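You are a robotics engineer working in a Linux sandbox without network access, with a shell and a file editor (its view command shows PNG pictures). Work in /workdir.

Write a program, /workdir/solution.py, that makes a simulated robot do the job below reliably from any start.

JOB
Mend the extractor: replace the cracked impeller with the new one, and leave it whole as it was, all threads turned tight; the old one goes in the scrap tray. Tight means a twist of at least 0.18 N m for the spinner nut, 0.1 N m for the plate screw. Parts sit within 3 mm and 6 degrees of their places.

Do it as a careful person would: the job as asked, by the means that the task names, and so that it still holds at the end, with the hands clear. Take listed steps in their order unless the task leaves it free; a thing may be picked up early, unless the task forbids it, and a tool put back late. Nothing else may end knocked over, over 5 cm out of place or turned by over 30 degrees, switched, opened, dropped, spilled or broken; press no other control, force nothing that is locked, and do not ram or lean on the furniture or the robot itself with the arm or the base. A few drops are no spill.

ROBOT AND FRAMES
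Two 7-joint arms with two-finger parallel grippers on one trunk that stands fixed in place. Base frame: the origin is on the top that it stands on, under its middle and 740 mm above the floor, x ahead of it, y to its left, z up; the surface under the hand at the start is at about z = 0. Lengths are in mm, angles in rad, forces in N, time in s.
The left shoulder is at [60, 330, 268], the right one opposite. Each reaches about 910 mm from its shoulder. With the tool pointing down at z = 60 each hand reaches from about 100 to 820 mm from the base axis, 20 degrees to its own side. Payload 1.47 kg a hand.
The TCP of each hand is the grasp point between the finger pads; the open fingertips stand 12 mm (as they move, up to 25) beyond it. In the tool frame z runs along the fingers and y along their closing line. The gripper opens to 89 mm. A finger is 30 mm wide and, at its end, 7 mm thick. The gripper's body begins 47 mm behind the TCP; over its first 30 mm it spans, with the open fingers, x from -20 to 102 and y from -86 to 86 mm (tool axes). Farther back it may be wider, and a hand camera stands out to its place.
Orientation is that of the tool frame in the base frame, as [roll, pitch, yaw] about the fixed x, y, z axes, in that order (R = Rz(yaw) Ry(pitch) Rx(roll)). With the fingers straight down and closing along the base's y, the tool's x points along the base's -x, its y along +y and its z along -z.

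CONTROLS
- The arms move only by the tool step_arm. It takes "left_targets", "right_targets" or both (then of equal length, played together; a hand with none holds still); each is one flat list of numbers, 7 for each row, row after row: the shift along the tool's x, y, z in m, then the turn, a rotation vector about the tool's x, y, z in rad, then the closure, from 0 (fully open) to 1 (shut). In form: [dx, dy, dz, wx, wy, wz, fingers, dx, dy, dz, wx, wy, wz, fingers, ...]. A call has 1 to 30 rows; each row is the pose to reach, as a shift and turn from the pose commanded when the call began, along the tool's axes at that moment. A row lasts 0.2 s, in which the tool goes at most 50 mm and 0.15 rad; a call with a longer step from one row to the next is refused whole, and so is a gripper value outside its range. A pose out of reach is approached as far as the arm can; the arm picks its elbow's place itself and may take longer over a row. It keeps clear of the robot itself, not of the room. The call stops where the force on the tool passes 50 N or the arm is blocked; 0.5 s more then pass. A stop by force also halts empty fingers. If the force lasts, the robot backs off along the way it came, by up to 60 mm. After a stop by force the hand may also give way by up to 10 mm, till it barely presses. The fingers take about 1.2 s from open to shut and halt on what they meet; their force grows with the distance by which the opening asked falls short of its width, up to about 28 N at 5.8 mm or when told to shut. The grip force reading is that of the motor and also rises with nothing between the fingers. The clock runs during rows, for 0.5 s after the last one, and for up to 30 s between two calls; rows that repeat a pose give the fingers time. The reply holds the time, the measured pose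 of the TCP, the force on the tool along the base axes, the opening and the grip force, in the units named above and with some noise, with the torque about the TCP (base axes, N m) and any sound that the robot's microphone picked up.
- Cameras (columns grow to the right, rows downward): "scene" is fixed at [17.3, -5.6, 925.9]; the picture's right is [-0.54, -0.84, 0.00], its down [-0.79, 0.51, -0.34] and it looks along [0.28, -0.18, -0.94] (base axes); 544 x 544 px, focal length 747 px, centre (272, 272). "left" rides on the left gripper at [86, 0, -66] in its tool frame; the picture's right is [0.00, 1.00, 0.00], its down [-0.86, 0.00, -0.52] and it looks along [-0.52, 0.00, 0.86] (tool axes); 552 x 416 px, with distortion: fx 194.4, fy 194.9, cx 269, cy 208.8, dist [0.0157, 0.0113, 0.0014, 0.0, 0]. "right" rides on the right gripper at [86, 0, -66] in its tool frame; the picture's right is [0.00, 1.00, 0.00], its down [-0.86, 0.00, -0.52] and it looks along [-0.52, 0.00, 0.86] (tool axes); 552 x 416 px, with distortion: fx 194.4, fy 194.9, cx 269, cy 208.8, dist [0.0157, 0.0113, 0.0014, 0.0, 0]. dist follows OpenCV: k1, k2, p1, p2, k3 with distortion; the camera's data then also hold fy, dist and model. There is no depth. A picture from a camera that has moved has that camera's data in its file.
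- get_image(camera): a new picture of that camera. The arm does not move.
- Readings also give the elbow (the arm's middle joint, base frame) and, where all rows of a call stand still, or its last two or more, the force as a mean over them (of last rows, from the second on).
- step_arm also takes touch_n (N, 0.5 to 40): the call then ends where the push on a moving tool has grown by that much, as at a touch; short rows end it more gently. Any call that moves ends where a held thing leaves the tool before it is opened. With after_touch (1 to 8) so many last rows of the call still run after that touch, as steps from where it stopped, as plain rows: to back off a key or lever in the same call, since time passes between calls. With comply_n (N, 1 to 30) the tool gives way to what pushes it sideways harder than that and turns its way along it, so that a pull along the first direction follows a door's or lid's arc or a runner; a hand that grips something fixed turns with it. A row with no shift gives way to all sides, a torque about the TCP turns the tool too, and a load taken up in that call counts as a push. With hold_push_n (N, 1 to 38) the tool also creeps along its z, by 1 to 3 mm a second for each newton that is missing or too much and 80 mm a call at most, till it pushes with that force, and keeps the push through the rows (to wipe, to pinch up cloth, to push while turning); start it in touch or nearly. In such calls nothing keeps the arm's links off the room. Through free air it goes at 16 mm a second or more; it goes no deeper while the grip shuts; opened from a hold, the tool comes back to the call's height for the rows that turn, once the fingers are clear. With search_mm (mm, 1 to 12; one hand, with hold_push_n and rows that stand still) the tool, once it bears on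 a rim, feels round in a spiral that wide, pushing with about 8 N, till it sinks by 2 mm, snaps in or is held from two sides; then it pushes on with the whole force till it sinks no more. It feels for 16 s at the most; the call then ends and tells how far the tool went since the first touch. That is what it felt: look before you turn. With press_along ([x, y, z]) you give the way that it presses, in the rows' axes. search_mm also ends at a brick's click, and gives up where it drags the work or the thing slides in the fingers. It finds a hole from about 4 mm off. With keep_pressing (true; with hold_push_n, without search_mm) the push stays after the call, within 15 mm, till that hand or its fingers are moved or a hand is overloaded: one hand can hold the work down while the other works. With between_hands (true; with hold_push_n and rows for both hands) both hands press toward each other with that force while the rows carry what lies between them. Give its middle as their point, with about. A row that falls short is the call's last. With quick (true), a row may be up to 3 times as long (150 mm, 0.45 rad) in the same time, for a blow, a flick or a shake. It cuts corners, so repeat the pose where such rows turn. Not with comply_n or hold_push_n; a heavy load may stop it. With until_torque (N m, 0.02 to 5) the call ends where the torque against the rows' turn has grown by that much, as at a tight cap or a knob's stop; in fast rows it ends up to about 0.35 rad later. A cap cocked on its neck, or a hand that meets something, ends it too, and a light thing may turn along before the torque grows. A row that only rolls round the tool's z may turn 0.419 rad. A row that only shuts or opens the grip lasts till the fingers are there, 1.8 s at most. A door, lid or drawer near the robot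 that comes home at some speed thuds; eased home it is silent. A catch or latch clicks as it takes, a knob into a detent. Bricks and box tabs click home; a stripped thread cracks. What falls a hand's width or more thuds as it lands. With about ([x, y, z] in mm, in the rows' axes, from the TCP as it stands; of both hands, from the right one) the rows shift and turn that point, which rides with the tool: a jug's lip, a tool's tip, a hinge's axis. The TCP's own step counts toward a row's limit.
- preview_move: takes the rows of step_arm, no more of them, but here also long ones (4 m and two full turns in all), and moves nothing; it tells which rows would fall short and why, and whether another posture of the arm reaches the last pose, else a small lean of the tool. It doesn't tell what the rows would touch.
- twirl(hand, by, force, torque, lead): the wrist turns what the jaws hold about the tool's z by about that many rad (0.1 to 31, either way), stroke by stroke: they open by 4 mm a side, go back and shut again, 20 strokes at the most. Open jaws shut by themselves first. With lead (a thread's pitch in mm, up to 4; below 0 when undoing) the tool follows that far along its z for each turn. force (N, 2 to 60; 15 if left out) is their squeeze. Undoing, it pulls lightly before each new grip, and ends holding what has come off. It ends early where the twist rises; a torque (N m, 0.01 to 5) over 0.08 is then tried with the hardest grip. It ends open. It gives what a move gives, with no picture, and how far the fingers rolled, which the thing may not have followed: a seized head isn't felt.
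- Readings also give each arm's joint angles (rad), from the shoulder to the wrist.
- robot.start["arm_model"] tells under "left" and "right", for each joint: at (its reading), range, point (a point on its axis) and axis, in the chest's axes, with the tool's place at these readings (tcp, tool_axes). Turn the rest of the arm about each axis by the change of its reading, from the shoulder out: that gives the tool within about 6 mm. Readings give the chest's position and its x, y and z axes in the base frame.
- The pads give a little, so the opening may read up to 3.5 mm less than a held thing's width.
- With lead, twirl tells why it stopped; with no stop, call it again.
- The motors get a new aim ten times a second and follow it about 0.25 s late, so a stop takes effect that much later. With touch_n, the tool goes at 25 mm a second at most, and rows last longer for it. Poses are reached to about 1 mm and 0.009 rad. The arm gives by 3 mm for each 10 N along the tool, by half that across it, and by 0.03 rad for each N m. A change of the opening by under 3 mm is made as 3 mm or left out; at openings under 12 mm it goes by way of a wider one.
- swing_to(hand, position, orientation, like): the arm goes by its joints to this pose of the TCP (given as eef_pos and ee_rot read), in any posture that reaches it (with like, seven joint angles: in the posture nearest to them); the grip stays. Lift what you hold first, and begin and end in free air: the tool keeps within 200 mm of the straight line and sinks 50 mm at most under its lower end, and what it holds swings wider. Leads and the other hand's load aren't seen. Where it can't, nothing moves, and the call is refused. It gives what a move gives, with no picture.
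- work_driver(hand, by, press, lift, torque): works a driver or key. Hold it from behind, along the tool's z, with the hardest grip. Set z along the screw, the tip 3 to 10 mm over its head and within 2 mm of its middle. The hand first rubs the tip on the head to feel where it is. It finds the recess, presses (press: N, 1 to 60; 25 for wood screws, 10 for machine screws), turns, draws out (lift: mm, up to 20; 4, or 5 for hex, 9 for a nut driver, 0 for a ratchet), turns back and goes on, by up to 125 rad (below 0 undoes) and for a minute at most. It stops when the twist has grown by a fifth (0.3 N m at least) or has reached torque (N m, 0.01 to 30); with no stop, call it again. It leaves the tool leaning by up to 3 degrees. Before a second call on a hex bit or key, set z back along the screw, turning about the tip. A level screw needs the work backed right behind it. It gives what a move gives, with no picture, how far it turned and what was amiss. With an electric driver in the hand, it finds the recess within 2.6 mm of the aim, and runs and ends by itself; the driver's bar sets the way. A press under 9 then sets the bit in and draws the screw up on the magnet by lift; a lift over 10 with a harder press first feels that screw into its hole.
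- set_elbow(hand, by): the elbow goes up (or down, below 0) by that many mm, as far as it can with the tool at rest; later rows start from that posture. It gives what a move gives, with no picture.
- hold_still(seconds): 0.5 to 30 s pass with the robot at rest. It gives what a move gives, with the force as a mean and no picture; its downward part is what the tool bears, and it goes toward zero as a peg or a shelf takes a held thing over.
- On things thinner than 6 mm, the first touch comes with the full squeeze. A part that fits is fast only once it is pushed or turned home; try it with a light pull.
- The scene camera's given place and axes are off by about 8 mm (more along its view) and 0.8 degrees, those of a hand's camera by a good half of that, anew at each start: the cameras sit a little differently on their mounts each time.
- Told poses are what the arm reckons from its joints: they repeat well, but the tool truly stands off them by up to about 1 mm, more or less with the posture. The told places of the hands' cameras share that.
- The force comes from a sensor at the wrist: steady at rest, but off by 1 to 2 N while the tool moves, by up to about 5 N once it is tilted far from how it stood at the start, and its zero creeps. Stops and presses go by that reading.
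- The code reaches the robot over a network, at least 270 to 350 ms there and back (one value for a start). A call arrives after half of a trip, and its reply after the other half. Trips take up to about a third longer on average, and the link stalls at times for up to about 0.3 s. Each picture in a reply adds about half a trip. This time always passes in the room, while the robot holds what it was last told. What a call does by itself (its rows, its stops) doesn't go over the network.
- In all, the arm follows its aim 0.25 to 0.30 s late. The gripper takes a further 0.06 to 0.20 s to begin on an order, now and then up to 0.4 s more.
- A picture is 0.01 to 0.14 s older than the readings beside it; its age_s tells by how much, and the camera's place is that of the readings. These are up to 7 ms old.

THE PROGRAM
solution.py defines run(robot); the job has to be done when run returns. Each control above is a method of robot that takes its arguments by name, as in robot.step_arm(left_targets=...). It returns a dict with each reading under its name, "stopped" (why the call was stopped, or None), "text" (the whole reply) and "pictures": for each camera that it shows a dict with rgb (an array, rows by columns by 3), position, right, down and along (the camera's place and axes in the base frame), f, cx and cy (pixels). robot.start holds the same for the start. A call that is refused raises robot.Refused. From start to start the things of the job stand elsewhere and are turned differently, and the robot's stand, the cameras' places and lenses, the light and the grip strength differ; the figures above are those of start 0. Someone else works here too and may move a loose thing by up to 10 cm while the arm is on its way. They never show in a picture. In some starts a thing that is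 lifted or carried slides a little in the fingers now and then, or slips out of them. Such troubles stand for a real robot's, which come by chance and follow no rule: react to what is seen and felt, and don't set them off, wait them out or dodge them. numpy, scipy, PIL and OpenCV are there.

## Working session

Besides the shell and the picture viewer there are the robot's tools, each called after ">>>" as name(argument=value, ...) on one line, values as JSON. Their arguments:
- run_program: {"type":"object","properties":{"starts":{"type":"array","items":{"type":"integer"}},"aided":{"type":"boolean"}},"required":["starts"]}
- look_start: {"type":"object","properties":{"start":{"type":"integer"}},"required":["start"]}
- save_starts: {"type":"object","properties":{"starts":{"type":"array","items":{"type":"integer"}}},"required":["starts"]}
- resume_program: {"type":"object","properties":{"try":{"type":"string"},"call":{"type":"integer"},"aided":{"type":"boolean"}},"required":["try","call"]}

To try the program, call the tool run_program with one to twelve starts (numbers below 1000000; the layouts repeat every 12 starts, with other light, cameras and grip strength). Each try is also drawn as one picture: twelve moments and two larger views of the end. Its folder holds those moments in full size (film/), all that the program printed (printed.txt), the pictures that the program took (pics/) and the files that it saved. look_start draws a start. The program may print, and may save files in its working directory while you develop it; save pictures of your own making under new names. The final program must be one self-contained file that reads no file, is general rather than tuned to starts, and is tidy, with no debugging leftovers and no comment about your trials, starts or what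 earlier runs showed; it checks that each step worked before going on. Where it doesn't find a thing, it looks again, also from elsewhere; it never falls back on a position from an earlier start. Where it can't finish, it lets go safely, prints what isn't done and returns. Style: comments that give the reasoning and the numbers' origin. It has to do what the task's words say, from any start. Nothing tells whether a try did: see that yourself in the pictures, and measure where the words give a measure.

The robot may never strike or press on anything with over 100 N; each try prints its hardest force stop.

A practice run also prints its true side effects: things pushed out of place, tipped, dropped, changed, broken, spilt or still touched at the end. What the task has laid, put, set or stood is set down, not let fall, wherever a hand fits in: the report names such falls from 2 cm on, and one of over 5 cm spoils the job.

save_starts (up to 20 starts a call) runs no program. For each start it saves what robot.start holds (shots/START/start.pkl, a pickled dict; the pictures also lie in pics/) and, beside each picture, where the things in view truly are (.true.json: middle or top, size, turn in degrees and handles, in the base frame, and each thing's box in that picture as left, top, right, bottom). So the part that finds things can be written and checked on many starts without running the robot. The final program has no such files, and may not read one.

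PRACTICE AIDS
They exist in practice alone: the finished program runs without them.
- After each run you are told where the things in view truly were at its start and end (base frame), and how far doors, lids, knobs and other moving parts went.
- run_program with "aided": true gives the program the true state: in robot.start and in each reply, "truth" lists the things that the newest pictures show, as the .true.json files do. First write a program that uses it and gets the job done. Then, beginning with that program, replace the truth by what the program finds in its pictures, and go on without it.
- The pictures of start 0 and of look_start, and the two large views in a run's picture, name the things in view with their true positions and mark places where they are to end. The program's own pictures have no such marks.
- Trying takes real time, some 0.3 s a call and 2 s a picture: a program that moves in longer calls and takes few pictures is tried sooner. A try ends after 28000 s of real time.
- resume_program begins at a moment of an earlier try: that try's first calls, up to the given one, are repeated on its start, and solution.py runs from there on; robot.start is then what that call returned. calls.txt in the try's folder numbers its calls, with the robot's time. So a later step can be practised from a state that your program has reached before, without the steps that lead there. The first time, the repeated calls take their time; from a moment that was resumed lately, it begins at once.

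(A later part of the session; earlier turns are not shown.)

```bash
cd /workdir; cat src/g_job.py
```

```text
# ---------------------------------------------------------------------------------- the job

STROKE_OPENING = 40.0  # the fingers between two strokes on the nut, 6 mm off it on each side
FUNNEL = 13.0          # a gap that lets a screw's head through, which is 11 wide
EDGE_TWIST = 0.014     # moves the edges of the plate or the grille by 1 mm


class Job(Hands):
    """The steps of the repair. Each can be tried again after it went wrong part of the way."""

    def __init__(self, robot):
        super().__init__(robot)
        self.levels = [SCREW_IN, SCREW_IN]  # how high each screw stands
        self.doubts = [0.0, 0.0]  # how far off that may be, after strokes that ended amiss
        self.turns = [0.0, 0.0]  # how far each has been undone
        self.tight = [True, True]
        self.caught = [False, False]  # whether it may hang by the very start of its thread
        self.astray = [False, False]  # whether it may stand beside the mouth of its boss
        self.slid = np.zeros(6)  # how far the fan was slid to make room
        self.driver_turn = self.driver_lean = 0.0  # the hand's yaw on the driver, from the stand's, and its lean
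        self.barred = None  # (arm, part) where that arm found no way to the part's place

    # ------------------------------------------------------------------------------ getting to know the table

    def survey(self):
        """Finds everything from above, then calibrates both cameras on the grille."""
        views = {arm: [] for arm in self.arms}
        order = sorted(self.arms, key=lambda arm: abs(arm.aim[1]))
        for arm in order:
            arm.move(at_height(arm.aim, max(arm.aim[2], 330)))  # over the driver and the easel
        for turn in (0.0, 0.8, -0.8):
            for arm in order:
                for y, yaw in ((110, 0.15), (330, -0.45)):
                    if self.travel(arm, pose((300, y * arm.side), 390, (yaw + turn) * arm.side), OPEN, alone=False):
                        views[arm].append(arm.look())
            everything = sum(views.values(), [])
            fan, score = search(everything, self.grille, self.grille.home, MAP[0, 0] / 2 + MAP[-1, -1] / 2, (330, 640))
            self.stand.pose, votes = find_stand(everything, self.stand)
            scores = [score]
            for part in (self.new, self.tray):
                part.pose, score = search(everything, part, 0, MAP[0, 0] / 2 + MAP[-1, -1] / 2, (330, 640))
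                scores.append(score)
            if min(scores) > 0.35 and votes > 0.9:
                break
        else:
            raise Trouble("the fan, the new impeller, the tray or the driver is not to be seen")
        self.housing.pose = at_height(fan, 0)
        self.room.survey(everything)
        for arm in order[::-1]:
            views[arm] += self.calibrate(arm, views[arm])
        everything = sum(views.values(), [])
        self.housing.pose = find_spout(everything, self.housing.pose)
        for part in (self.new, self.tray, self.stand):
            part.pose, _ = fit(everything, part, part.pose)
        self.room.survey(everything)

    def calibrate(self, arm, earlier):
        """Fits the camera's mounting to pictures of the grille from several sides and heights.

        The earlier pictures were taken from far to its side, and so fix the camera's turn about the tool.
        """
        views, far, seems_at, last = [], [], [], self.grille.at
        for turn, z in ((0.0, 300), (1.7, 240), (0.6, 150), (-0.6, 150), (-1.7, 240)):
            for ahead in (0, 50, 100):  # farther out, where the mast or an arm's base is near
                goal = pose(last[:2] + [ahead, 0], z, arm.azimuth(last) + turn)
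                if self.room.clearance(arm, goal, OPEN)[0] > 12 and self.travel(arm, goal):
                    views.append(arm.look())
                    if z > 200:  # closer up, a camera's error is enough to take one louvre for the next
                        at, share = seeming_pose(views[-1], self.grille, last, 25 if far else 130)
                        if share > 0.8:
                            far.append(views[-1])
                            seems_at.append(at)
                            last = at_height(at, last[2])
                    break
        share = 0
        if len(far) > 1:
            last, _ = fit(far, self.grille, last, seems_at=seems_at)
            last, share = fit(views, self.grille, last, reach=4, seems_at=[last] * len(views))
        if share < 0.8:
            raise Trouble(f"the {arm.name} camera's pictures of the grille don't agree")
        last, _ = fit(views + earlier, self.grille, last, reach=3, seems_at=[last] * len(views + earlier))
        self.housing.pose = at_height(last, 0)
        return views

    # ------------------------------------------------------------------------------ planning

    def swings(self, arm, held, axis, heights):
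        """Ranges of yaw, of three, two and one quarter turns, in which the arm can turn a load at that axis."""
        yaws = arm.azimuth(axis) + np.arange(-16, 17) * QUARTER / 8
        grip = inverse(held)
        room = np.min([self.room.clearance(arm, [compose(pose(axis, z, yaw), grip) for yaw in yaws], STROKE_OPENING,
                                           self.housing.pose) for z in heights], 0)
        for quarters in (3, 2, 1):
            worst = ndimage.minimum_filter1d(room, 8 * quarters + 1, mode="constant", cval=-np.inf)
            best = np.argmax(np.minimum(worst, 30) - 0.1 * np.abs(yaws - yaws[16]))
            if worst[best] > 12:
                yield yaws[best - 4 * quarters], yaws[best + 4 * quarters]

    def driver_choices(self):
        """Ways to grip the driver with which both screws can be turned by half a turn or more at a stroke.

        The hand leans away from its own shoulder where the stand is close to it.
        """
        found = []
        for arm in self.arms:
            for lean in (0.0, 0.15, 0.3, 0.45):
                held = inverse(pose((0, 0), self.driver.grip_height, 0, (lean, 0)))
                swing = min(np.ptp(next(self.swings(arm, held, self.screw_at(k), (SCREW_IN, CARRY)), 0)) for k in (0, 1))
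                if swing > 3:
                    found += [(merit + 4 * swing - 40 * lean - 8 * (lean > 0), arm, tool) for tool, room, merit
                              in zip(*self.grips(arm, self.driver, self.driver.at, lean)) if room > 5]
        return best_first(found)

    def presses(self, arm, tool):
        """Poses in which the other hand can hold the spout down while this one grips the grille there."""
        found = []
        outward = self.housing.pose[3] + QUARTER
        tip = place(self.housing.pose, (SPOUT[0], SPOUT[1], SPOUT_TOP))
        for lean in (0.4, 0.55):
            for turn in (-2.2, -QUARTER, -0.95, 0.95, QUARTER, 2.2):
                corner = (7 * abs(np.sin(turn)) + 13 * abs(np.cos(turn))) * np.sin(lean)  # it touches first
                press = pose(tip, tip[2] + corner, arm.other.unwound(tip, outward + turn), lean * heading(outward))
                press[:3] = place(press, (0, 0, finger_reach(0)))
                poses = [press, compose(press, pose((0, 0), HOVER, 0))]
                room = min(self.room.clearance(arm.other, poses, 0, self.housing.pose,
                                               (tool + [0, 0, up, 0, 0, 0], self.grille.grip_width)).min() for up in (0, 25))
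                if room > 5:
                    found.append((min(room, 25) - 3 * abs(press[3] - arm.other.azimuth(tip)) - 20 * lean, press))
        return sorted(found, key=lambda way: -way[0])

    def grille_choices(self):
        """Grips on the grille that leave the other hand a way to the spout.

        Fingers that close along the spout's line are best at keeping the fan from tipping.
        """
        found, arms = [], [arm for arm in self.arms if self.can_park(arm, self.grille)]
        for rank, (arm, tool) in enumerate(self.choices(self.grille, leans=[0.0])):
            for merit, press in self.presses(arm, tool)[:1] if arm in arms else []:
                found.append((merit - 2 * rank + 15 * abs(np.cos(tool[3] - self.housing.pose[3])), arm, tool, press))
        for arm, tool, press in best_first(found):
            above = compose(press, pose((0, 0), HOVER, 0))
            if any(self.room.routes(arm.other, arm.other.rest, above, OPEN, (tool, self.grille.grip_width))):
                yield arm, tool

    def workable(self, at):
        """Whether the grille and the screws can be reached with the fan at that pose."""
        real, self.housing.pose = self.housing.pose, at
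        fine = bool(self.driver_choices()) and (not self.closed or any(self.grille_choices()))
        self.housing.pose = real
        return fine

    # ------------------------------------------------------------------------------ the fan as a whole

    def slide_fan(self, way):
        """Slides the fan over the table by the uppermost part that sits in it."""
        def end(_):
            return at_height(self.housing.pose + way[-1], part.at[2])

        part = next((part for part in (self.grille, self.plate, self.nut, self.old, self.new) if part.pose is None),
                    None)
        if part is None:
            raise Trouble("there is nothing to slide the fan by")
        arm = self.fetch(part, lambda: self.choices(part, end, (0.0, 0.2, 0.3, 0.4)))
        start = self.housing.pose
        try:
            arm.play(polyline(arm.aim + way, 5), touch_n=15)  # it slides with 5 N
        finally:
            self.housing.pose = pose(arm.load_pose(), 0, start[3])
            self.slid[:2] += (self.housing.pose - start)[:2]
            self.release(arm)
        expected = self.housing.pose
        self.locate(arm, self.housing)
        self.slid[:2] += (self.housing.pose - expected)[:2]

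    def make_room(self):
        """Where the fan stands too close to the robot, slides it to the nearest spot with room to spare."""
        for _ in range(3):
            for way in self.room.slides(self.housing, 11):
                spare = 8 if len(way) > 1 else 2  # a slide ends some mm off
                ends = [self.housing.pose + way[-1] + pose(spare * heading(k * QUARTER), 0, 0) for k in range(4)]
                if not np.any(way[-1] % 20) and all(map(self.workable, ends)):
                    break
            else:
                raise Trouble("there is no room to work on the fan")
            if len(way) == 1:
                return
            self.slide_fan(way)
        raise Trouble("the fan doesn't slide to where there is room")

    def restore_fan(self):
        if np.linalg.norm(self.slid) > 12:
            way = min(self.room.slides(self.housing, 4), key=lambda way: np.linalg.norm(way[-1] + self.slid))
            if len(way) > 1:
                self.slide_fan(way)
        if np.linalg.norm(self.slid) > 30:
            raise Trouble("the fan is not back where it stood")

    # ------------------------------------------------------------------------------ the grille

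    def take_off_grille(self):
        """The catch can hold more than the fan weighs, so the other hand holds the spout down."""
        if not self.closed:
            return self.put_aside(self.grille)
        self.make_room()
        arm = self.fetch(self.grille, self.grille_choices)
        holder, start = arm.other, arm.aim
        for _, press in self.presses(arm, arm.aim)[:4]:
            above = compose(press, pose((0, 0), HOVER, 0))
            if self.travel(holder, above, 0, [press], alone=False):
                break
        else:
            raise Trouble("the other hand doesn't get to the spout")
        if not holder.move(compose(press, pose((0, 0), -6, 0)), 5, touch_n=4) or abs(holder.aim[2] - press[2]) > 5:
            raise Trouble("the other hand missed the spout")
        holder.wait(4, hold_push_n=15)
        idle = arm.push
        for _ in range(10):
            arm.rise(3, 1.5)
            if "pop" in arm.reply["text"] or (arm.pose[2] > start[2] + 5 and idle - arm.push < 3):
                self.closed = False
                break
        else:
            arm.move(start, 3)
        holder.move(above, 8)
        if self.closed:
            raise Trouble("the grille doesn't come off")
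        self.retire(holder)
        self.lift(arm)
        self.park(arm)

    def put_aside(self, part):
        """Takes a part that is free off the fan."""
        if not part.aside:
            arms = [arm for arm in self.arms if self.can_park(arm, part)]
            arm = self.fetch(part, lambda: (way for way in self.choices(part) if way[0] in arms))
            self.lift(arm, CARRY + 8)  # the screws hang out below the plate
            self.park(arm)

    def put_on_grille(self):
        if self.closed:
            return
        arm, at = self.bring_square(self.grille)
        self.seat(arm, at, RIM + 4, 6, EDGE_TWIST)
        for force in (3, 3, 12, 22, 32, 38):
            if force == 3:
                self.wiggle(arm, 1.2, EDGE_TWIST)
            else:
                arm.wait(8, hold_push_n=force)
            if "snap" in arm.reply["text"]:
                break
        else:
            arm.move(arm.pose, 2)
            raise Trouble("the grille doesn't snap in")
        arm.move(arm.pose, 2)
        self.closed = True
        self.release(arm)

    def bring_square(self, part):
        """Brings the plate or grille over the housing, which is measured first: they will hide it."""
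        def choices():
            return self.choices(part, lambda _: at_height(self.housing.pose, part.home))

        for arm, tool in islice(choices(), 4):
            over = compose(at_height(self.housing.pose, part.home), compose(inverse(part.at), tool))
            if self.travel(arm, pose(over, 140, arm.unwound(over, over[3])), OPEN):
                self.locate(arm, self.housing)
                break
        arm = self.fetch(part, choices)
        if part is self.plate and part.aside:
            self.centre_screws(arm)
        self.lift(arm)
        at = self.bring_handily(arm, at_height(self.housing.pose, part.home))
        if at is None:
            raise Trouble(f"there is no way to the housing with the {part.name}")
        self.check_load(arm)
        return arm, at

    # ------------------------------------------------------------------------------ threads

    def begin_strokes(self, arm, axis, heights, undo):
        """Carries the load over the axis, to the start of the widest stroke there is room for."""
        for swing in self.swings(arm, arm.held, axis, heights):
            start, end = swing if undo else swing[::-1]
            stroke = arm.carrying(line(pose(axis, heights[0], start), pose(axis, heights[0], end), turn=QUARTER))
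            if self.travel(arm, arm.carrying(pose(axis, CARRY, start)), then=stroke):
                return start, end
        raise Trouble(f"there is no room to turn the {arm.load.name}")

    def tighten(self, arm, end, step, press, torque):
        """Turns the load clockwise toward the yaw end; tells whether the twist reached that torque twice in a row.
< truncated lines 291-483 >
...- arm.radius(self.housing.pose) / 1000, arm, swing)
                               for arm in self.arms for swing in [self.nut_swing(arm)] if swing])
            height = self.nut.seat[2] + self.nut.grip_height
            return [(arm, pose(self.housing.pose, height, swing[0])) for arm, swing in ways]

        arm = self.fetch(self.nut, choices)
        swing = self.nut_swing(arm)
        if swing is None:
            raise Trouble("there is no room to turn the nut")
        return arm, swing

    def take_off_nut(self):
        nut = self.nut
        if not self.nut_on:
            return self.put_aside(nut)
        arm, (start, end) = self.grip_nut()
        axis, climb = self.housing.pose, NUT_PITCH * (end - start) / (2 * np.pi)
        # The push keeps the fan from turning along while the nut breaks loose.
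        arm.wait(3, hold_push_n=12)
        arm.roll(start + 0.7, 0.07, hold_push_n=12)
        arm.move(at_height(arm.aim, arm.pose[2]))
        for _ in range(int(NUT_PITCH * (NUT_TURNS + 3) / climb)):
            arm.roll(end, 0.4, climb)
            nut.seat[2] = min(nut.seat[2] + climb, nut.home + NUT_PITCH * NUT_TURNS)
            if not self.nut_holds(arm):
                self.nut_on = False
                self.lift(arm)
                return self.park(arm)
            self.regrip_nut(arm, axis, start)
        raise Trouble("the spinner nut doesn't come off")

    def start_nut(self):
        """Brings the nut to the shaft and turns it till its thread has caught; returns as grip_nut does."""
        nut = self.nut

        def choices():
            ways = self.choices(nut, lambda _: at_height(self.housing.pose, nut.home))
            return (way for way in ways if self.nut_swing(way[0]))

        arm = self.fetch(nut, choices)
        self.lift(arm)
        for _ in range(3):
            start, end = self.begin_strokes(arm, self.housing.pose, (nut.home, CARRY), False)
            self.locate(arm, self.housing)
            if self.over(arm, self.housing.pose, CARRY):
                break
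        self.check_load(arm)
        axis, nut.seat[2] = self.housing.pose, nut.home + NUT_PITCH * NUT_TURNS
        for radius in (0, 1.0, 1.8, 2.6):
            arm.align(arm.carrying(pose(axis, SHAFT_TOP + 4, start)))
            self.lower(arm, pose(axis, nut.seat[2], start))
            if radius:
                self.wiggle(arm, radius)
            arm.roll(end, 0.3, hold_push_n=4, until_torque=0.25)
            if self.nut_holds(arm):
                nut.seat[2] += NUT_PITCH * (end - start) / (2 * np.pi)
                self.nut_on = True
                return arm, self.nut_swing(arm) or (end, start)
            arm.rise(SHAFT_TOP + 4 - arm.load_pose()[2], 3)
            arm.roll(start, 0.4)
        raise Trouble("the spinner nut doesn't catch its thread")

    def put_on_nut(self):
        nut = self.nut
        arm, (end, start) = self.grip_nut() if self.nut_on else self.start_nut()
        axis, climb = self.housing.pose, NUT_PITCH * (end - start) / (2 * np.pi)
        for _ in range(int(NUT_PITCH * (NUT_TURNS + 2) / -climb)):
            self.regrip_nut(arm, axis, start)
            near = nut.seat[2] + climb < nut.home + 0.6 * NUT_PITCH
            tight = self.tighten(arm, end, 0.1 if near else 0.4, 10, 0.22)
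            nut.seat[2] = max(nut.seat[2] + NUT_PITCH * (arm.load_yaw - start) / (2 * np.pi), nut.home)
            arm.move(at_height(arm.aim, arm.pose[2]))
            if tight:
                self.release(arm)
                if nut.seat[2] < nut.home + 2 * NUT_PITCH:
                    return
                self.take_off_nut()
                raise Trouble("the spinner nut binds before it is down")
        raise Trouble("the spinner nut doesn't go tight")

    # ------------------------------------------------------------------------------ plate and impellers

    def take_off_plate(self):
        self.turn_screws(undo=True)
        try:
            self.put_aside(self.plate)
        except Stuck:  # a screw still holds by its last turn
            self.caught = [True, True]
            raise

    def centre_screws(self, arm):
        """Slides the plate over the table along a shrinking spiral, which sweeps its screws to their holes' middles.

        They stand up to 2 mm off there, and one that hangs over 1.5 mm off misses its boss and topples.
        """
        spiral = np.zeros((84, 6))
        spiral[:, :2] = (np.linspace(3.6, 0.5, 84) * heading(np.arange(84) * QUARTER / 2)).T
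        arm.play([*(arm.aim + spiral), arm.aim, arm.aim])

    def seat_plate(self, arm, at):
        """Lowers the plate into the rim; tells whether it got home.

        A wiggle can topple a screw that already touches its boss. So the plate is first only pressed, for a
        screw that finds its boss gives a pull like a touch, and then slid away from the side on which it hangs.
        """
        arm.align(arm.carrying(at_height(at, RIM + 2.5)))
        idle = arm.read("moment")
        for _ in range(5):
            height = self.lower(arm, at)
            if height < 2:
                return True
            arm.wait(5, hold_push_n=3)
            if arm.load_pose()[2] - at[2] > height - 1.5:
                x, y, _ = arm.read("moment") - idle
                if np.hypot(x, y) > 0.08:  # 3 N on one edge make 0.2 N m
                    arm.move(arm.aim + pose(1.3 * heading(np.arctan2(-x, y)), 0, 0), 0.3, hold_push_n=3)
                else:
                    self.wiggle(arm, 1.0, EDGE_TWIST)
        return self.lower(arm, at) < 2

    def put_on_plate(self):
        if self.plate.pose is not None:
            arm, at = self.bring_square(self.plate)
            home = self.seat_plate(arm, at)
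            if arm.load_pose()[2] > RIM - 1:
                raise Trouble("the plate doesn't go into the rim")
            self.astray = [True, True]  # inside the rim, only a leaning screw can prop it up
            self.release(arm)
            if home:
                view = self.locate(arm, self.housing)
                self.astray = [not self.screw_stands(view, k) for k in (0, 1)]
        self.right_screws()

    def screw_at(self, k, z=0.0, inward=0.0, aside=0.0):
        """A pose on a screw's axis, or beside it, with the fan's yaw."""
        x, y = SCREWS[k]
        return compose(self.housing.pose, pose((x - inward * np.sign(x), y + aside), z, 0))

    def screw_stands(self, view, k):
        """Whether the picture shows that screw upright; one that leans has its head 4 to 7 mm off."""
        at = self.screw_at(k, self.levels[k])
        found, share = fit([view], SCREW_HEAD, at, np.array([3, 3, 0, 0, 0, 0]), 5)
        return share > AGREE and np.linalg.norm((found - at)[:2]) < 2.4

    def funnel_screw(self, arm, k, yaw, radial):
        """Pushes a screw's head over its boss, along the fingers' closing line; returns how high they felt the plate.

        They never close on it, for a screw that is let go under strain springs away. The rim leaves them no room
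        to open toward it, so there they come down beside the screw and slide over it with a fixed gap.
        """
        def tool(z, *shift):
            return pose(self.screw_at(k, 0, *shift), z, yaw)

        arm.opening = FUNNEL if radial else 34
        reach = finger_reach(arm.opening)
        arm.align(tool(RIM + 10 + reach, 3, 29 * radial))
        arm.rise(-20, 2.5, touch_n=3)
        felt, low = arm.pose[2] - reach, arm.pose[2] + 1.5
        arm.move(tool(low, 3, 29 * radial))
        if radial:
            arm.play(polyline([arm.aim, tool(low, 0, 26), tool(low)], 3), touch_n=3)
        else:
            arm.grip(FUNNEL)
            arm.grip(24)
        arm.move(at_height(arm.aim, RIM + 10 + reach), 4)
        return felt

    def right_screw(self, k):
        """Funnels a screw from two sides in turn; tells whether it and the plate were already right."""
        ways, at = [], self.screw_at(k)
        for arm, turn, quarter in product(self.arms, (0, np.pi), (QUARTER, -QUARTER)):
            middle = arm.unwound(at, at[3] + turn + quarter / 2)
            tools = np.array([pose(at, z, middle + t * quarter) for z in (140, 82) for t in (-0.5, 0.5)])
            room = self.room.clearance(arm, tools, 34, self.housing.pose).min()
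            if room > 5:
                merit = min(room, 30) - 4 * abs(middle - arm.azimuth(at)) - arm.radius(at) / 40 + 10 * arm.at_work
                ways.append((merit, arm, tools))
        arm, tools = next(((arm, tools) for arm, tools in best_first(ways) if self.travel(arm, tools[0], 34, tools[1:])),
                          (None, None))
        if arm is None:
            raise Trouble("no hand can reach a plate screw")
        stands = self.screw_stands(self.locate(arm, self.housing), k)
        if np.hypot(*(self.screw_at(k) - arm.aim)[:2]) > 12:
            return False  # the fan isn't where it was
        right = self.funnel_screw(arm, k, tools[0, 3], False) < PLATE_TOP + 2 and stands
        if not right:
            self.funnel_screw(arm, k, tools[1, 3], True)
            self.funnel_screw(arm, k, tools[0, 3], False)
        arm.move(at_height(arm.aim, 140), 15)
        return right

    def right_screws(self):
        for _ in range(5):
            for k in np.flatnonzero(self.astray):
                self.astray[k] = not self.right_screw(k)
        if any(self.astray):
            raise Trouble("a plate screw doesn't stand in its boss")

    def tray_spot(self, arm):
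        """The place in the tray that lies handiest for the arm, 10 mm or more from the tray's walls."""
        spots = place(self.tray.pose, [(x, y, 0) for x in (0, -18, 18) for y in (0, -8, 8)])
        return pose(min(spots, key=lambda spot: abs(arm.radius(spot) - HANDY)), TRAY_FLOOR, 0)

    def bring_round(self, part, target, end):
        """Fetches an impeller and brings it over the pose end(arm) in the tray or housing, which is then measured."""
        def choices():
            return (way for way in self.choices(part, end) if self.barred != (way[0], part))

        if not any(choices()):  # no one grip will do at both ends, so it is set down between the arms
            arm = self.fetch(part, lambda: self.choices(part, leans=(0.0, 0.2, 0.4) if part.aside else (0.0, 0.2)))
            self.lift(arm)
            self.park(arm, pose((HANDY, 0), 0, 0))
            self.barred = self.barred if any(choices()) else None
        arm = self.fetch(part, choices)
        self.lift(arm)
        for _ in range(3):
            at = self.bring_handily(arm, end(arm))
            if at is None:
                self.barred = arm, part
                raise Trouble(f"there is no way to the {target.name} with the {part.name}")
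            self.locate(arm, target)
            if self.over(arm, end(arm), CARRY):
                self.check_load(arm, exact=target is self.housing)
                return arm, pose(end(arm), at[2], at[3])
        raise Trouble(f"the {target.name} doesn't stay in one place")

    def scrap_old(self):
        arm, at = self.bring_round(self.old, self.tray, self.tray_spot)
        arm.move(arm.carrying(at_height(at, 45)), 12)
        if self.lower(arm, at) > 6:
            raise Trouble("the old impeller doesn't go down into the tray")
        self.release(arm, TRAY_FLOOR)

    def put_in_new(self):
        arm, at = self.bring_round(self.new, self.housing, lambda _: at_height(self.housing.pose, self.new.home))
        self.seat(arm, at, RIM + 4, 4)
        self.release(arm)

    # ------------------------------------------------------------------------------ the whole

    def free_hands(self):
        """After a trouble: puts away what is held and takes both hands back to their rests."""
        for arm in self.arms:
            arm.move(arm.pose)
        for arm in self.arms:
            part = arm.load
            if part is None:
                if arm.aim[2] < 200:
                    arm.rise(HOVER, 10)
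            elif abs(arm.width - part.grip_width) > 4:
                self.fallen, arm.load = (arm, part, arm.load_pose()), None
                arm.grip(part.opening)
                arm.rise(HOVER + 20, 10)
            elif part is self.driver:
                arm.rise(max(POST_TOP + 15 - arm.load_pose()[2], 1), 3)
                self.stow_driver(arm)
            elif self.fastened(part):
                self.release(arm)
            else:
                self.lift(arm)
                self.park(arm)
        if self.fallen:
            self.find_fallen(*self.fallen)
            self.fallen = None
        for arm in sorted(self.arms, key=lambda arm: -np.hypot(*arm.aim[4:])):  # a leaning hand is the outer one
            self.retire(arm)

    def let_go(self):
        """The last resort: sets down what is still held right where it is."""
        for arm in self.arms:
            if arm.load:
                self.lower(arm, pose((0, 0), 0, 0))
                self.release(arm, 0)

    def steps(self):
        return [("finding the things", self.survey),
                ("taking off the grille", self.take_off_grille),
                ("undoing the plate screws", lambda: self.turn_screws(undo=True)),
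                ("taking off the plate", self.take_off_plate),
                ("taking off the spinner nut", self.take_off_nut),
                ("putting the cracked impeller in the tray", self.scrap_old),
                ("putting in the new impeller", self.put_in_new),
                ("tightening the spinner nut", self.put_on_nut),
                ("putting on the plate", self.put_on_plate),
                ("tightening the plate screws", lambda: self.turn_screws(undo=False)),
                ("snapping on the grille", self.put_on_grille),
                ("sliding the fan back", self.restore_fan),
                ("taking the hands clear", self.free_hands)]

    def works(self, name, step):
        try:
            step()
        except (Trouble, self.arms[0].robot.Refused) as trouble:
            print(f"While {name}: {trouble}.")
            return False
        return True

    def attempt(self, name, step):
        for _ in range(6):
            if self.works(name, step):
                return True
            if not any(self.works("freeing the hands", self.free_hands) for _ in range(3)):
                self.works("letting go", self.let_go)
                break
            if not self.closed:  # someone may have pushed the fan to where it can't be worked on
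                self.works("making room", self.make_room)
        return False


def run(robot):
    job = Job(robot)
    steps = job.steps()
    for done, (name, step) in enumerate(steps):
        if not job.attempt(name, step):
            print("Not done: " + "; ".join(name for name, _ in steps[done:]) + ".")
            return
    print("The new impeller is in, the extractor is whole, and the cracked impeller is in the tray.")
```

```bash
cd /workdir; sed -n 285,490p src/g_job.py
```

```text
            if self.travel(arm, arm.carrying(pose(axis, CARRY, start)), then=stroke):
                return start, end
        raise Trouble(f"there is no room to turn the {arm.load.name}")

    def tighten(self, arm, end, step, press, torque):
        """Turns the load clockwise toward the yaw end; tells whether the twist reached that torque twice in a row.

        Only a twist that is felt on the move counts: at rest the fan creeps round and takes it off.
        """
        def bites(yaw, step):
            return arm.roll(yaw, step, hold_push_n=press, until_torque=max(torque - arm.twist, torque / 2))

        while arm.load_yaw > end + 0.03:
            if bites(max(end, arm.load_yaw - 2.4), step):  # as far as fits into one call
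                arm.wait(2, hold_push_n=press)
                if bites(arm.load_yaw - 0.4, 0.05):
                    return True
        return False

    def take_driver(self):
        """Draws the driver from its stand. If it slides in the fingers, it goes straight back for a new grip."""
        arm = self.fetch(self.driver, self.driver_choices)
        start, width, held = arm.aim, arm.width, arm.held
        self.driver_turn, self.driver_lean = start[3] - self.stand.pose[3], np.hypot(*start[4:])
        self.lift(arm, POST_TOP + 15)
        try:
            self.check_load(arm)
            # In a sound grip the tip is within 4 mm of where it should be.
            if abs(arm.width - width) > 0.5 or np.linalg.norm((arm.held - held)[:3]) > 6:
                raise Trouble("the driver slid in the fingers")
        except Trouble:
            if arm.width > self.driver.grip_width / 2:
                arm.move(start, 5, touch_n=10)
                if arm.pose[2] < start[2] + 40:  # the tip is well inside the bore
                    self.release(arm)
            raise
        return arm

    def gauge_driver(self, arm, mark, at, beside):
        """Stands the driver's tip beside a mark, and measures both in one picture; returns the mark's pose.

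        The touch gives the tip's height, which the camera can hardly tell from its place.
        """
        self.check_load(arm)
        arm.move(arm.carrying(at_height(beside, beside[2] + 14)))
        self.lower(arm, at_height(beside, beside[2] - 6))
        arm.wait(4, hold_push_n=5)
        view, stands = arm.look(), arm.load_pose()
        arm.rise(16, 6)
        whole = Part("driver", 17, 205, QUARTER, self.driver.edges + TIP)
        tip, share = fit([view], whole, at_height(stands, beside[2]), np.array([4, 2, 0, 0.02, 0.04, 0.005]), 5)
        found, seen = fit([view], mark, at, np.array([1, 1, 1, 0, 0, 0]), 4)
        if abs(stands[2] - beside[2]) > 8 or min(share, seen) < AGREE:
            raise Trouble(f"the driver's tip and the {mark.name} are not where they should be")
        arm.held = compose(inverse(view.tool), tip)
        return found

    def stow_driver(self, arm):
        def bore():
            at = self.driver.at
            return pose(at, at[2], arm.unwound(at, at[3] + self.driver_turn + aside))

        for _ in range(3):
            for aside in (0, 0.3, -0.3):
                if self.bring(arm, bore(), POST_TOP + 15):
                    break
            else:
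                raise Trouble("there is no way back to the stand")
            self.locate(arm, self.stand)
            if self.over(arm, bore(), POST_TOP + 15):
                break
        mouth = at_height(bore(), POST_TOP)
        mouth[:2] = self.gauge_driver(arm, BORE_MOUTH, mouth, compose(mouth, pose((0, 10), 0, 0)))[:2]
        self.seat(arm, at_height(mouth, POST_TOP - 15), POST_TOP + 4)
        # The bore is long and close, so it takes some force to set a leaning driver upright.
        for radius in (0, 2, 4):
            if radius:
                self.wiggle(arm, radius, force=6)
            if self.lower(arm, at_height(mouth, self.driver.home), 10) < 6:
                return self.release(arm)
        raise Trouble("the driver sticks in its stand")

    def turn_screws(self, undo):
        todo = [k for k in (0, 1) if (self.turns[k] < SCREW_TURNS or self.caught[k] if undo else not self.tight[k])]
        if not todo:
            return
        self.right_screws()
        arm = self.take_driver()
        for k in todo:
            try:
                if not any(self.turn_screw(arm, k, undo) for _ in range(5)):
                    raise Trouble("a plate screw doesn't " + ("come out" if undo else "go tight"))
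            finally:
                self.astray[k] = not undo and not self.tight[k] and self.turns[k] > SCREW_TURNS - 1.5
        self.stow_driver(arm)

    def aim_driver(self, arm, k, undo):
        """Sets the driver's tip over a screw; returns the screw's axis and the yaws at which a stroke starts and ends."""
        for _ in range(3):
            start, end = self.begin_strokes(arm, self.screw_at(k), (SCREW_IN, CARRY), undo)
            self.locate(arm, self.housing)
            if self.over(arm, self.screw_at(k), CARRY):
                break
        aside = 18 * np.sign(np.sin(self.housing.pose[3] - start) + 1e-9)  # the shaft mustn't hide the screw
        beside = pose(self.screw_at(k, aside=aside), PLATE_TOP, start)
        axis = self.gauge_driver(arm, SCREW_HEAD, self.screw_at(k, self.levels[k]), beside)
        if np.linalg.norm(arm.held[:3]) > self.driver.grip_height + 17:  # the fingers are then on its cap
            raise Trouble("the driver has slid too far down the fingers")
        if np.hypot(*arm.held[4:]) < self.driver_lean - 0.08:  # the hand needs most of its lean to reach the stand
            raise Trouble("the driver has swivelled in the fingers")
        arm.align(arm.carrying(pose(axis, SCREW_OUT + SCREW_RECESS + 3, start)))
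        return axis, start, end

    def enter_recess(self, arm, axis, level, undo):
        arm.tare()
        self.lower(arm, pose(axis, level, 0))
        arm.wait(2, hold_push_n=7)
        # A twist to and fro would make a free screw catch its thread and jam.
        free = level > SCREW_OUT - 1.5
        if arm.load_pose()[2] > level + 1.5 and not (free and undo):
            self.wiggle(arm, 1.0, 0 if free or undo else 0.2, 4)

    def leave_recess(self, arm, axis, level):
        """Slowly, lest the tip take a free screw along."""
        arm.move(arm.carrying(pose(axis, max(arm.load_pose()[2], level) + SCREW_RECESS + 3, arm.load_yaw)), 2)

    def turn_screw(self, arm, k, undo):
        """Turns a screw free or tight; gives up where the tip's height shows that it left the recess or slid.

        Strokes of whole quarter turns keep the cross in line with its recess.
        """
        axis, start, end = self.aim_driver(arm, k, undo)
        if self.caught[k]:  # a screw that has only just caught its thread jams, but runs true once it is further in
            arm.roll(min(start + np.pi, end), 0.4)
            self.enter_recess(arm, axis, self.levels[k], False)
            arm.roll(start, 0.2, hold_push_n=7, until_torque=0.15)
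            self.turns[k], self.caught[k] = SCREW_TURNS - 1.2, False
            self.leave_recess(arm, axis, self.levels[k])
            arm.roll(start, 0.4)
        turn, done = (end - start) / (2 * np.pi), False
        for _ in range(int((SCREW_TURNS + 2.5) / abs(turn))):
            level = self.levels[k]
            self.enter_recess(arm, axis, level, undo)
            if undo:  # from 0.3 N m on the fan turns along, which only the first loosening may take
                self.tight[k] = False
                bites = arm.roll(end, 0.4, hold_push_n=7, until_torque=0.15 if level > SCREW_IN + 2 else 0.5)
            else:  # fast rows overshoot, so they are kept for where the screw is far from home
                near = level + SCREW_PITCH * turn < SCREW_IN + 1
                bites = self.tighten(arm, end, 0.12 if near else 0.4, 9, 0.16)
            tip = arm.load_pose()[2]
            top = tip > SCREW_OUT - 1.5
            expected = np.clip(level + SCREW_PITCH * turn, SCREW_IN, SCREW_OUT)
            lost = abs(tip - expected) > 1.5 + self.doubts[k]
            if lost:  # the screw may or may not have turned along
                self.levels[k], self.doubts[k] = (level + expected) / 2, self.doubts[k] + 0.4
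            else:
                self.levels[k], self.doubts[k] = np.clip(tip, SCREW_IN, SCREW_OUT), 0.0
                # The count of turns has to agree with the height, but a free screw rises no further.
                shown, turns = (tip - SCREW_IN) / SCREW_PITCH, self.turns[k] + (arm.load_yaw - start) / (2 * np.pi)
                self.turns[k] = np.clip(turns, shown - 0.6, np.inf if top else shown + 0.7)
                self.tight[k] = not undo and bites and tip < SCREW_IN + 1.2
                self.caught[k] = undo and bites and top
                done = self.turns[k] >= SCREW_TURNS and not self.caught[k] if undo else self.tight[k]
            if bites and top and not undo:  # it went in askew
                arm.roll(start, 0.2, hold_push_n=4, until_torque=0.15)
            self.leave_recess(arm, axis, level)
            if lost or done or bites:
                break
            arm.roll(start, 0.4)
        arm.move(arm.carrying(pose(axis, CARRY, arm.load_yaw)), 2)
        return done

    def nut_holds(self, arm):
        """Whether the nut is on its thread: a pull of 2 mm then takes about 5 N."""
        start = arm.pose
        arm.play([at_height(arm.aim, start[2] + up) for up in (0, 1, 2.2, 2.2, 2.2)])
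        holds = arm.pose[2] < start[2] + 1.2
        if holds:
            arm.move(at_height(arm.aim, start[2]))
        return holds

    def regrip_nut(self, arm, axis, yaw):
        arm.grip(STROKE_OPENING)
        arm.held = inverse(pose((0, 0), self.nut.grip_height, 0))
        arm.move(arm.carrying(pose(axis, self.nut.seat[2], arm.load_yaw)))
        arm.roll(yaw, 0.4)
        arm.tare()
        arm.grip(0)
        if abs(arm.width - self.nut.grip_width) > 3:
            raise Trouble("the fingers lost the nut")

    def nut_swing(self, arm):
        held = inverse(pose((0, 0), self.nut.grip_height, 0))
        return next(self.swings(arm, held, self.housing.pose, (self.nut.home, CARRY)), None)

    def grip_nut(self):
        """Grips the nut on its shaft at the start of an undoing stroke; returns the arm and that stroke's yaws."""
        def choices():
            ways = best_first([(np.ptp(swing) - arm.radius(self.housing.pose) / 1000, arm, swing)
                               for arm in self.arms for swing in [self.nut_swing(arm)] if swing])
            height = self.nut.seat[2] + self.nut.grip_height
            return [(arm, pose(self.housing.pose, height, swing[0])) for arm, swing in ways]

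        arm = self.fetch(self.nut, choices)
        swing = self.nut_swing(arm)
        if swing is None:
```

```bash
cd /workdir; cat src/f_hands.py
```

```text
# ---------------------------------------------------------------------------------- handling

HOVER = 66.0  # over a grip: the fingertips then clear even the driver's cap
CARRY = 78.0  # a load's underside on its way: over the housing's rim and every loose part
AGREE = 0.5   # share of a part's edge points that must agree for it to count as seen
SURE = 0.7    # and for one picture to prove that it has moved: two sides of four fit in a wrong place too
HANDY = 330.0  # from its own base, where a hand has the most room to turn


def best_first(ways):
    """Sorts (merit, ...) tuples and drops the merits."""
    return [way[1:] for way in sorted(ways, key=lambda way: -way[0])]


class Hands:
    """Finding, fetching, carrying and placing the parts, with whichever arm has the room."""

    def __init__(self, robot):
        left, right = self.arms = Arm(robot, "left"), Arm(robot, "right")
        left.other, right.other = right, left
        parts = make_parts()
        self.housing, self.grille, self.plate, self.nut, self.old, self.new, self.tray, self.stand, self.driver = parts
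        self.room = Room(self.arms, parts)
        self.closed = self.nut_on = True
        self.fallen = None  # (arm, part, where it was missed) until that part is found again

    # ------------------------------------------------------------------------------ moving

    def travel(self, arm, goal, opening=None, then=(), alone=True):
        """Takes the hand to goal, if there is a clear way and the poses after it are in reach too."""
        if alone:
            self.retire(arm.other)
        other = arm.other.aim, arm.other.width
        for way in islice(self.room.routes(arm, arm.aim, goal, max(arm.width, opening or 0), other), 8):
            if arm.reaches([*way[1:], *then]):
                arm.opening = arm.opening if opening is None else opening
                # Each corner is held for a row, for the arm follows late and would cut it.
                legs = [[*line(a, b, 25 if arm.load else 40, 0.14), b] for a, b in zip(way, way[1:]) if np.any(a != b)]
                arm.play(sum(legs, []) + [goal])
                return True
        return False

    def retire(self, arm):
        if arm.at_work and not self.travel(arm, arm.rest, alone=False):
            raise Trouble(f"the {arm.name} hand has no way back to its rest")
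        arm.unflip()

    # ------------------------------------------------------------------------------ looking

    def look(self, arm):
        view = arm.look()
        if arm.load:
            view.hide(arm.load, arm.load_pose())
        return view

    def outlooks(self, arm, *spots):
        """Pictures from where the hand is, then of the spots from higher up, other sides and the other hand."""
        yield self.look(arm)
        for arm in [arm] if arm.load else [arm, arm.other]:
            for turn, spot in product((0.7, -0.7, 2.0, -2.0), spots):
                yaw = arm.azimuth(spot) + turn  # the camera looks back, from 190 ahead of the TCP to 280 behind
                goals = [pose(spot[:2] + ahead * heading(yaw), 300, yaw) for ahead in (60, 140, -40, -120)]
                if any(self.room.clearance(arm, goal, OPEN)[0] > 10 and self.travel(arm, goal) for goal in goals):
                    yield self.look(arm)

    def locate(self, arm, part):
        """Measures where the part, or what it sits in, now is; someone may have moved it by 100 mm.

        Returns the last picture.
        """
        if part.pose is None:
            return self.locate(arm, part.host)
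        shape = self.grille if part is self.housing and self.closed else part
        last, views = at_height(part.pose, part.pose[2] + (shape.home if shape is not part else 0)), []
        for view in self.outlooks(arm, last):
            views.append(view)
            guess, _ = search(views, shape, last[2], last, 130 * min(len(views), 4) ** 0.5)
            guess[3] = last[3] + (wrap(guess[3] - last[3], shape.period) if shape.period else 0)
            found, share = max((fit(views, shape, start) for start in (last, guess)), key=lambda result: result[1])
            if share > (AGREE if len(views) > 1 or np.linalg.norm((found - last)[:2]) < 4 else SURE):
                part.pose = at_height(found, part.pose[2])
                return view
        raise Trouble(f"the {part.name} is not to be seen")

    def fastened(self, part):
        return part is self.grille and self.closed or part is self.nut and self.nut_on

    def find_fallen(self, arm, part, missed):
        """Looks for a part that slipped out on its way: it may be back in its place, on the table or on the fan."""
        part.pose = None
        home, way = part.at, missed - arm.taken_at
        if part is self.driver:  # the next grip shows whether it slid back down its bore
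            if np.hypot(*(missed - home)[:2]) > 5:
                raise Trouble("the driver has fallen over")
            return
        part.pose = pose(missed, 0, missed[3])
        spots, views = [missed, arm.taken_at] if np.hypot(*way[:2]) > 100 else [missed], []
        for view in self.outlooks(arm, *spots):
            for other in (self.grille, self.plate, self.nut, self.old, self.new):
                if other.aside and other is not part:
                    view.hide(other, other.pose)
            views.append(view)
            if len(views) <= len(spots):  # it takes two pictures to tell the height
                continue
            half = np.abs(way[:2]) / 2 + 90 + 20 * len(views)
            guesses = [search(views, part, z, missed - way / 2, half)[0] for z in (0, home[2], SHAFT_TOP, RIM)]
            found, share = max((fit(views, part, guess, FALLEN) for guess in guesses), key=lambda result: result[1])
            seated, seated_share = fit(views, part, home)
            back = seated_share > max(share - 0.1, AGREE) and np.linalg.norm((seated - home)[:3]) < 4
            if back and (self.fastened(part) or part not in (self.grille, self.nut)):
                part.pose = None
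                return
            if share > AGREE:
                found[3] = missed[3] + (wrap(found[3] - missed[3], part.period) if part.period else 0)
                part.pose = pose(found, 0, found[3]) if found[2] < 6 else found
                return
        raise Trouble(f"the {part.name} fell and is not to be seen")

    def check_load(self, arm, exact=True):
        """Measures how the load lies in the fingers, where it may have slid. Only an exact job needs to see it."""
        part, view = arm.load, arm.look()
        grip = pose((0, 0), part.grip_height, -arm.held[3])

        def merit(result):  # of two fits that are about as good, the one that moved less
            moved = compose(result[0], grip) - compose(compose(view.tool, arm.held), grip)
            return result[1] - 0.02 * min(np.linalg.norm(moved[:3]), 6) - np.hypot(*moved[4:])

        # A slide down the fingers looks much like one toward the camera, so it is the last thing tried.
        for slides in ([(0, 0), (-6, 0), (6, 0)], [(x, z) for x in (0, -6, 6) for z in (0, 6, -6, -12, -18)]):
            guesses = [compose(view.tool, arm.held + [x, 0, z, 0, 0, 0]) for x, z in slides]
            found, share = max((fit([view], part, guess, play, 10, about=grip) for guess in guesses
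                                for play in (part.play * [1, 1, 1, 1, 0, 0], part.play)), key=merit)
            if share > AGREE:
                break
        if abs(arm.width - part.grip_width) > 4 or exact and share < 0.4:
            raise Trouble(f"the {part.name} is not in the hand as it should be")
        if share >= 0.4:
            arm.held = compose(inverse(view.tool), found)

    # ------------------------------------------------------------------------------ gripping

    def grips(self, arm, part, at, lean=0.0):
        """Tool poses that grip the part at that pose, the room that each has, and how handy each is."""
        height = at[2] + part.grip_height + 12 * abs(lean)  # a leaning fingertip dips with its corner
        yaws = arm.unwound(at, at[3] + part.grip_turns)
        tools = np.array([pose(at, height, yaw, lean * heading(yaw)) for yaw in yaws])
        room = np.min([self.room.clearance(arm, tools + [0, 0, up, 0, 0, 0], part.opening, [at, part.at])
                       for up in (0, 90)], 0)
        strain = 4 * np.abs(yaws - arm.azimuth(at)) + np.abs(arm.radius(at) - HANDY) / 40
        return tools, room, np.minimum(room, 30) - strain

    def choices(self, part, end=None, leans=(0.0, 0.12, 0.22)):
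        """Ways (arm, tool pose) to grip the part that will also do at the pose end(arm), the best first.

        Near its own base an arm has room only if the hand leans away from it.
        """
        for lean in leans:
            found = []
            for arm in self.arms:
                tools, room, merit = self.grips(arm, part, part.at, lean)
                if end:  # a round part may be turned at will on its way
                    _, end_room, end_merit = self.grips(arm, part, end(arm), lean)
                    room = np.minimum(room, end_room if part.period else end_room.max())
                    merit = merit + (end_merit if part.period else end_merit.max())
                found += [(m + 5 * arm.at_work, arm, tool) for m, r, tool in zip(merit, room, tools) if r > 5]
            yield from best_first(found)[:8]

    def fetch(self, part, choices):
        """Grips the part in the first of choices() that can be reached; returns the arm."""
        for _ in range(4):
            before = part.at
            for arm, tool in islice(choices(), 24):
                if self.travel(arm, at_height(tool, tool[2] + HOVER), part.opening, [tool]):
                    break
            else:
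                raise Trouble(f"no hand can reach the {part.name}")
            grip = compose(inverse(before), tool)
            self.locate(arm, part)
            tool = compose(part.at, grip)
            tool[3] = arm.aim[3] + wrap(tool[3] - arm.aim[3])
            hover = at_height(tool, tool[2] + HOVER)
            if np.linalg.norm(hover[:3] - arm.aim[:3]) > 12 or abs(hover[3] - arm.aim[3]) > 0.15:
                continue  # it isn't where it was: choose and look again
            arm.align(hover)
            if not arm.rise(-HOVER, 5, touch_n=5):
                arm.grip(0)
                if abs(arm.width - part.grip_width) < 3:
                    at = part.at
                    if part is self.driver or not part.period:  # these count their yaw from the hand's
                        at[3] = tool[3]
                    arm.load, arm.held, arm.taken_at = part, compose(inverse(tool), at), at
                    arm.held[3] = wrap(arm.held[3])
                    return arm
                arm.grip(part.opening)
            arm.move(hover, 10)
        raise Trouble(f"the fingers don't get hold of the {part.name}")

    def lift(self, arm, to=CARRY):
        """Lifts the load, the first 24 mm gently. What is held back is set down again and let go."""
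        part, start = arm.load, arm.aim
        if arm.rise(24, 2.5, touch_n=7):
            arm.move(start, 2.5)
            if not part.aside:
                self.closed |= part is self.grille
                self.nut_on |= part is self.nut
            self.release(arm, 0 if part.aside else None)
            raise Stuck(f"the {part.name} doesn't come free")
        part.pose = None
        arm.rise(max(to - arm.load_pose()[2], 1), 12)

    # ------------------------------------------------------------------------------ placing

    def bring(self, arm, at, height=CARRY):
        """Carries the load to that height over the pose."""
        return self.travel(arm, arm.carrying(at_height(at, height)), then=[arm.carrying(at)])

    def bring_handily(self, arm, at):
        """Carries the load over the pose, with a yaw that suits the arm; returns that pose, or None."""
        if arm.load.period:
            yaws = [arm.unwound(at, at[3] - arm.held[3]) + arm.held[3]]
        else:
            tools, _, merit = self.grips(arm, arm.load, at, -arm.held[4])
            yaws = tools[np.argsort(-merit)[:5], 3]
        return next((goal for goal in (pose(at, at[2], yaw) for yaw in yaws) if self.bring(arm, goal)), None)

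    def over(self, arm, at, height):
        """Whether the load hangs at that height over the pose, which a new look may have moved."""
        return np.linalg.norm(arm.load_pose()[:3] - [at[0], at[1], height]) < 12

    def lower(self, arm, at, force=3.0, step=4.0):
        """Lowers the load till it bears on something; returns how far it then is over that pose."""
        arm.rise(at[2] - 4 - arm.load_pose()[2], step, touch_n=force)
        return arm.load_pose()[2] - at[2]

    def wiggle(self, arm, radius, twist=0.0, force=3.0):
        """Presses lightly and goes once round a small circle, so that the load finds its way in."""
        angles = np.linspace(0, 2 * np.pi, 17)
        steps = np.zeros((17, 6))
        steps[:, :2], steps[:, 3] = heading(angles).T, twist * np.sin(3 * angles)
        circle = arm.carrying(compose(arm.aim, arm.held) + radius * steps)
        arm.play(polyline([arm.aim, *circle, arm.aim], turn=0.14), hold_push_n=force)

    def seat(self, arm, at, above, slack=2.5, twist=0.0):
        """Lowers the load from that height into a close fit; where it hangs on the rim, it is wiggled in."""
        arm.align(arm.carrying(at_height(at, above)))
        for radius in (1.0, 1.5, 2.2, 3.0):
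            if self.lower(arm, at) < slack:
                return
            self.wiggle(arm, radius, twist)
        if self.lower(arm, at) > slack:
            raise Trouble(f"the {arm.load.name} doesn't go into its place")

    def release(self, arm, loose_at=None):
        """Lets go; a part that isn't in its place keeps its pose, at the height loose_at."""
        part, at = arm.load, arm.load_pose()
        part.pose = None if loose_at is None else pose(at, loose_at, at[3])
        arm.load = None
        arm.grip(part.opening)
        arm.rise(HOVER, 15)

    def can_park(self, arm, part):
        """Whether the arm has some choice of spots for the part."""
        return len(list(islice(self.room.free_spots(arm, part, arm.rest, -part.grip_turns[0]), 6))) == 6

    def park(self, arm, near=None):
        """Sets the load down on a free spot of the table."""
        part = arm.load
        for at in islice(self.room.free_spots(arm, part, arm.aim if near is None else near, arm.held[3]), 0, 60, 4):
            if self.room.table_room(at[None]) and self.bring(arm, at):
                self.check_load(arm, exact=False)
                arm.move(arm.carrying(at_height(at, 50)), 15)
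                if self.lower(arm, at) < SCREW_HANG + 3:
                    return self.release(arm, 0)
                arm.move(arm.carrying(at_height(at, CARRY)), 15)
                self.room.table &= np.linalg.norm(MAP - at[:3], axis=-1) > part.half[0]  # something lies there
        raise Trouble(f"there is no free spot for the {part.name}")
```

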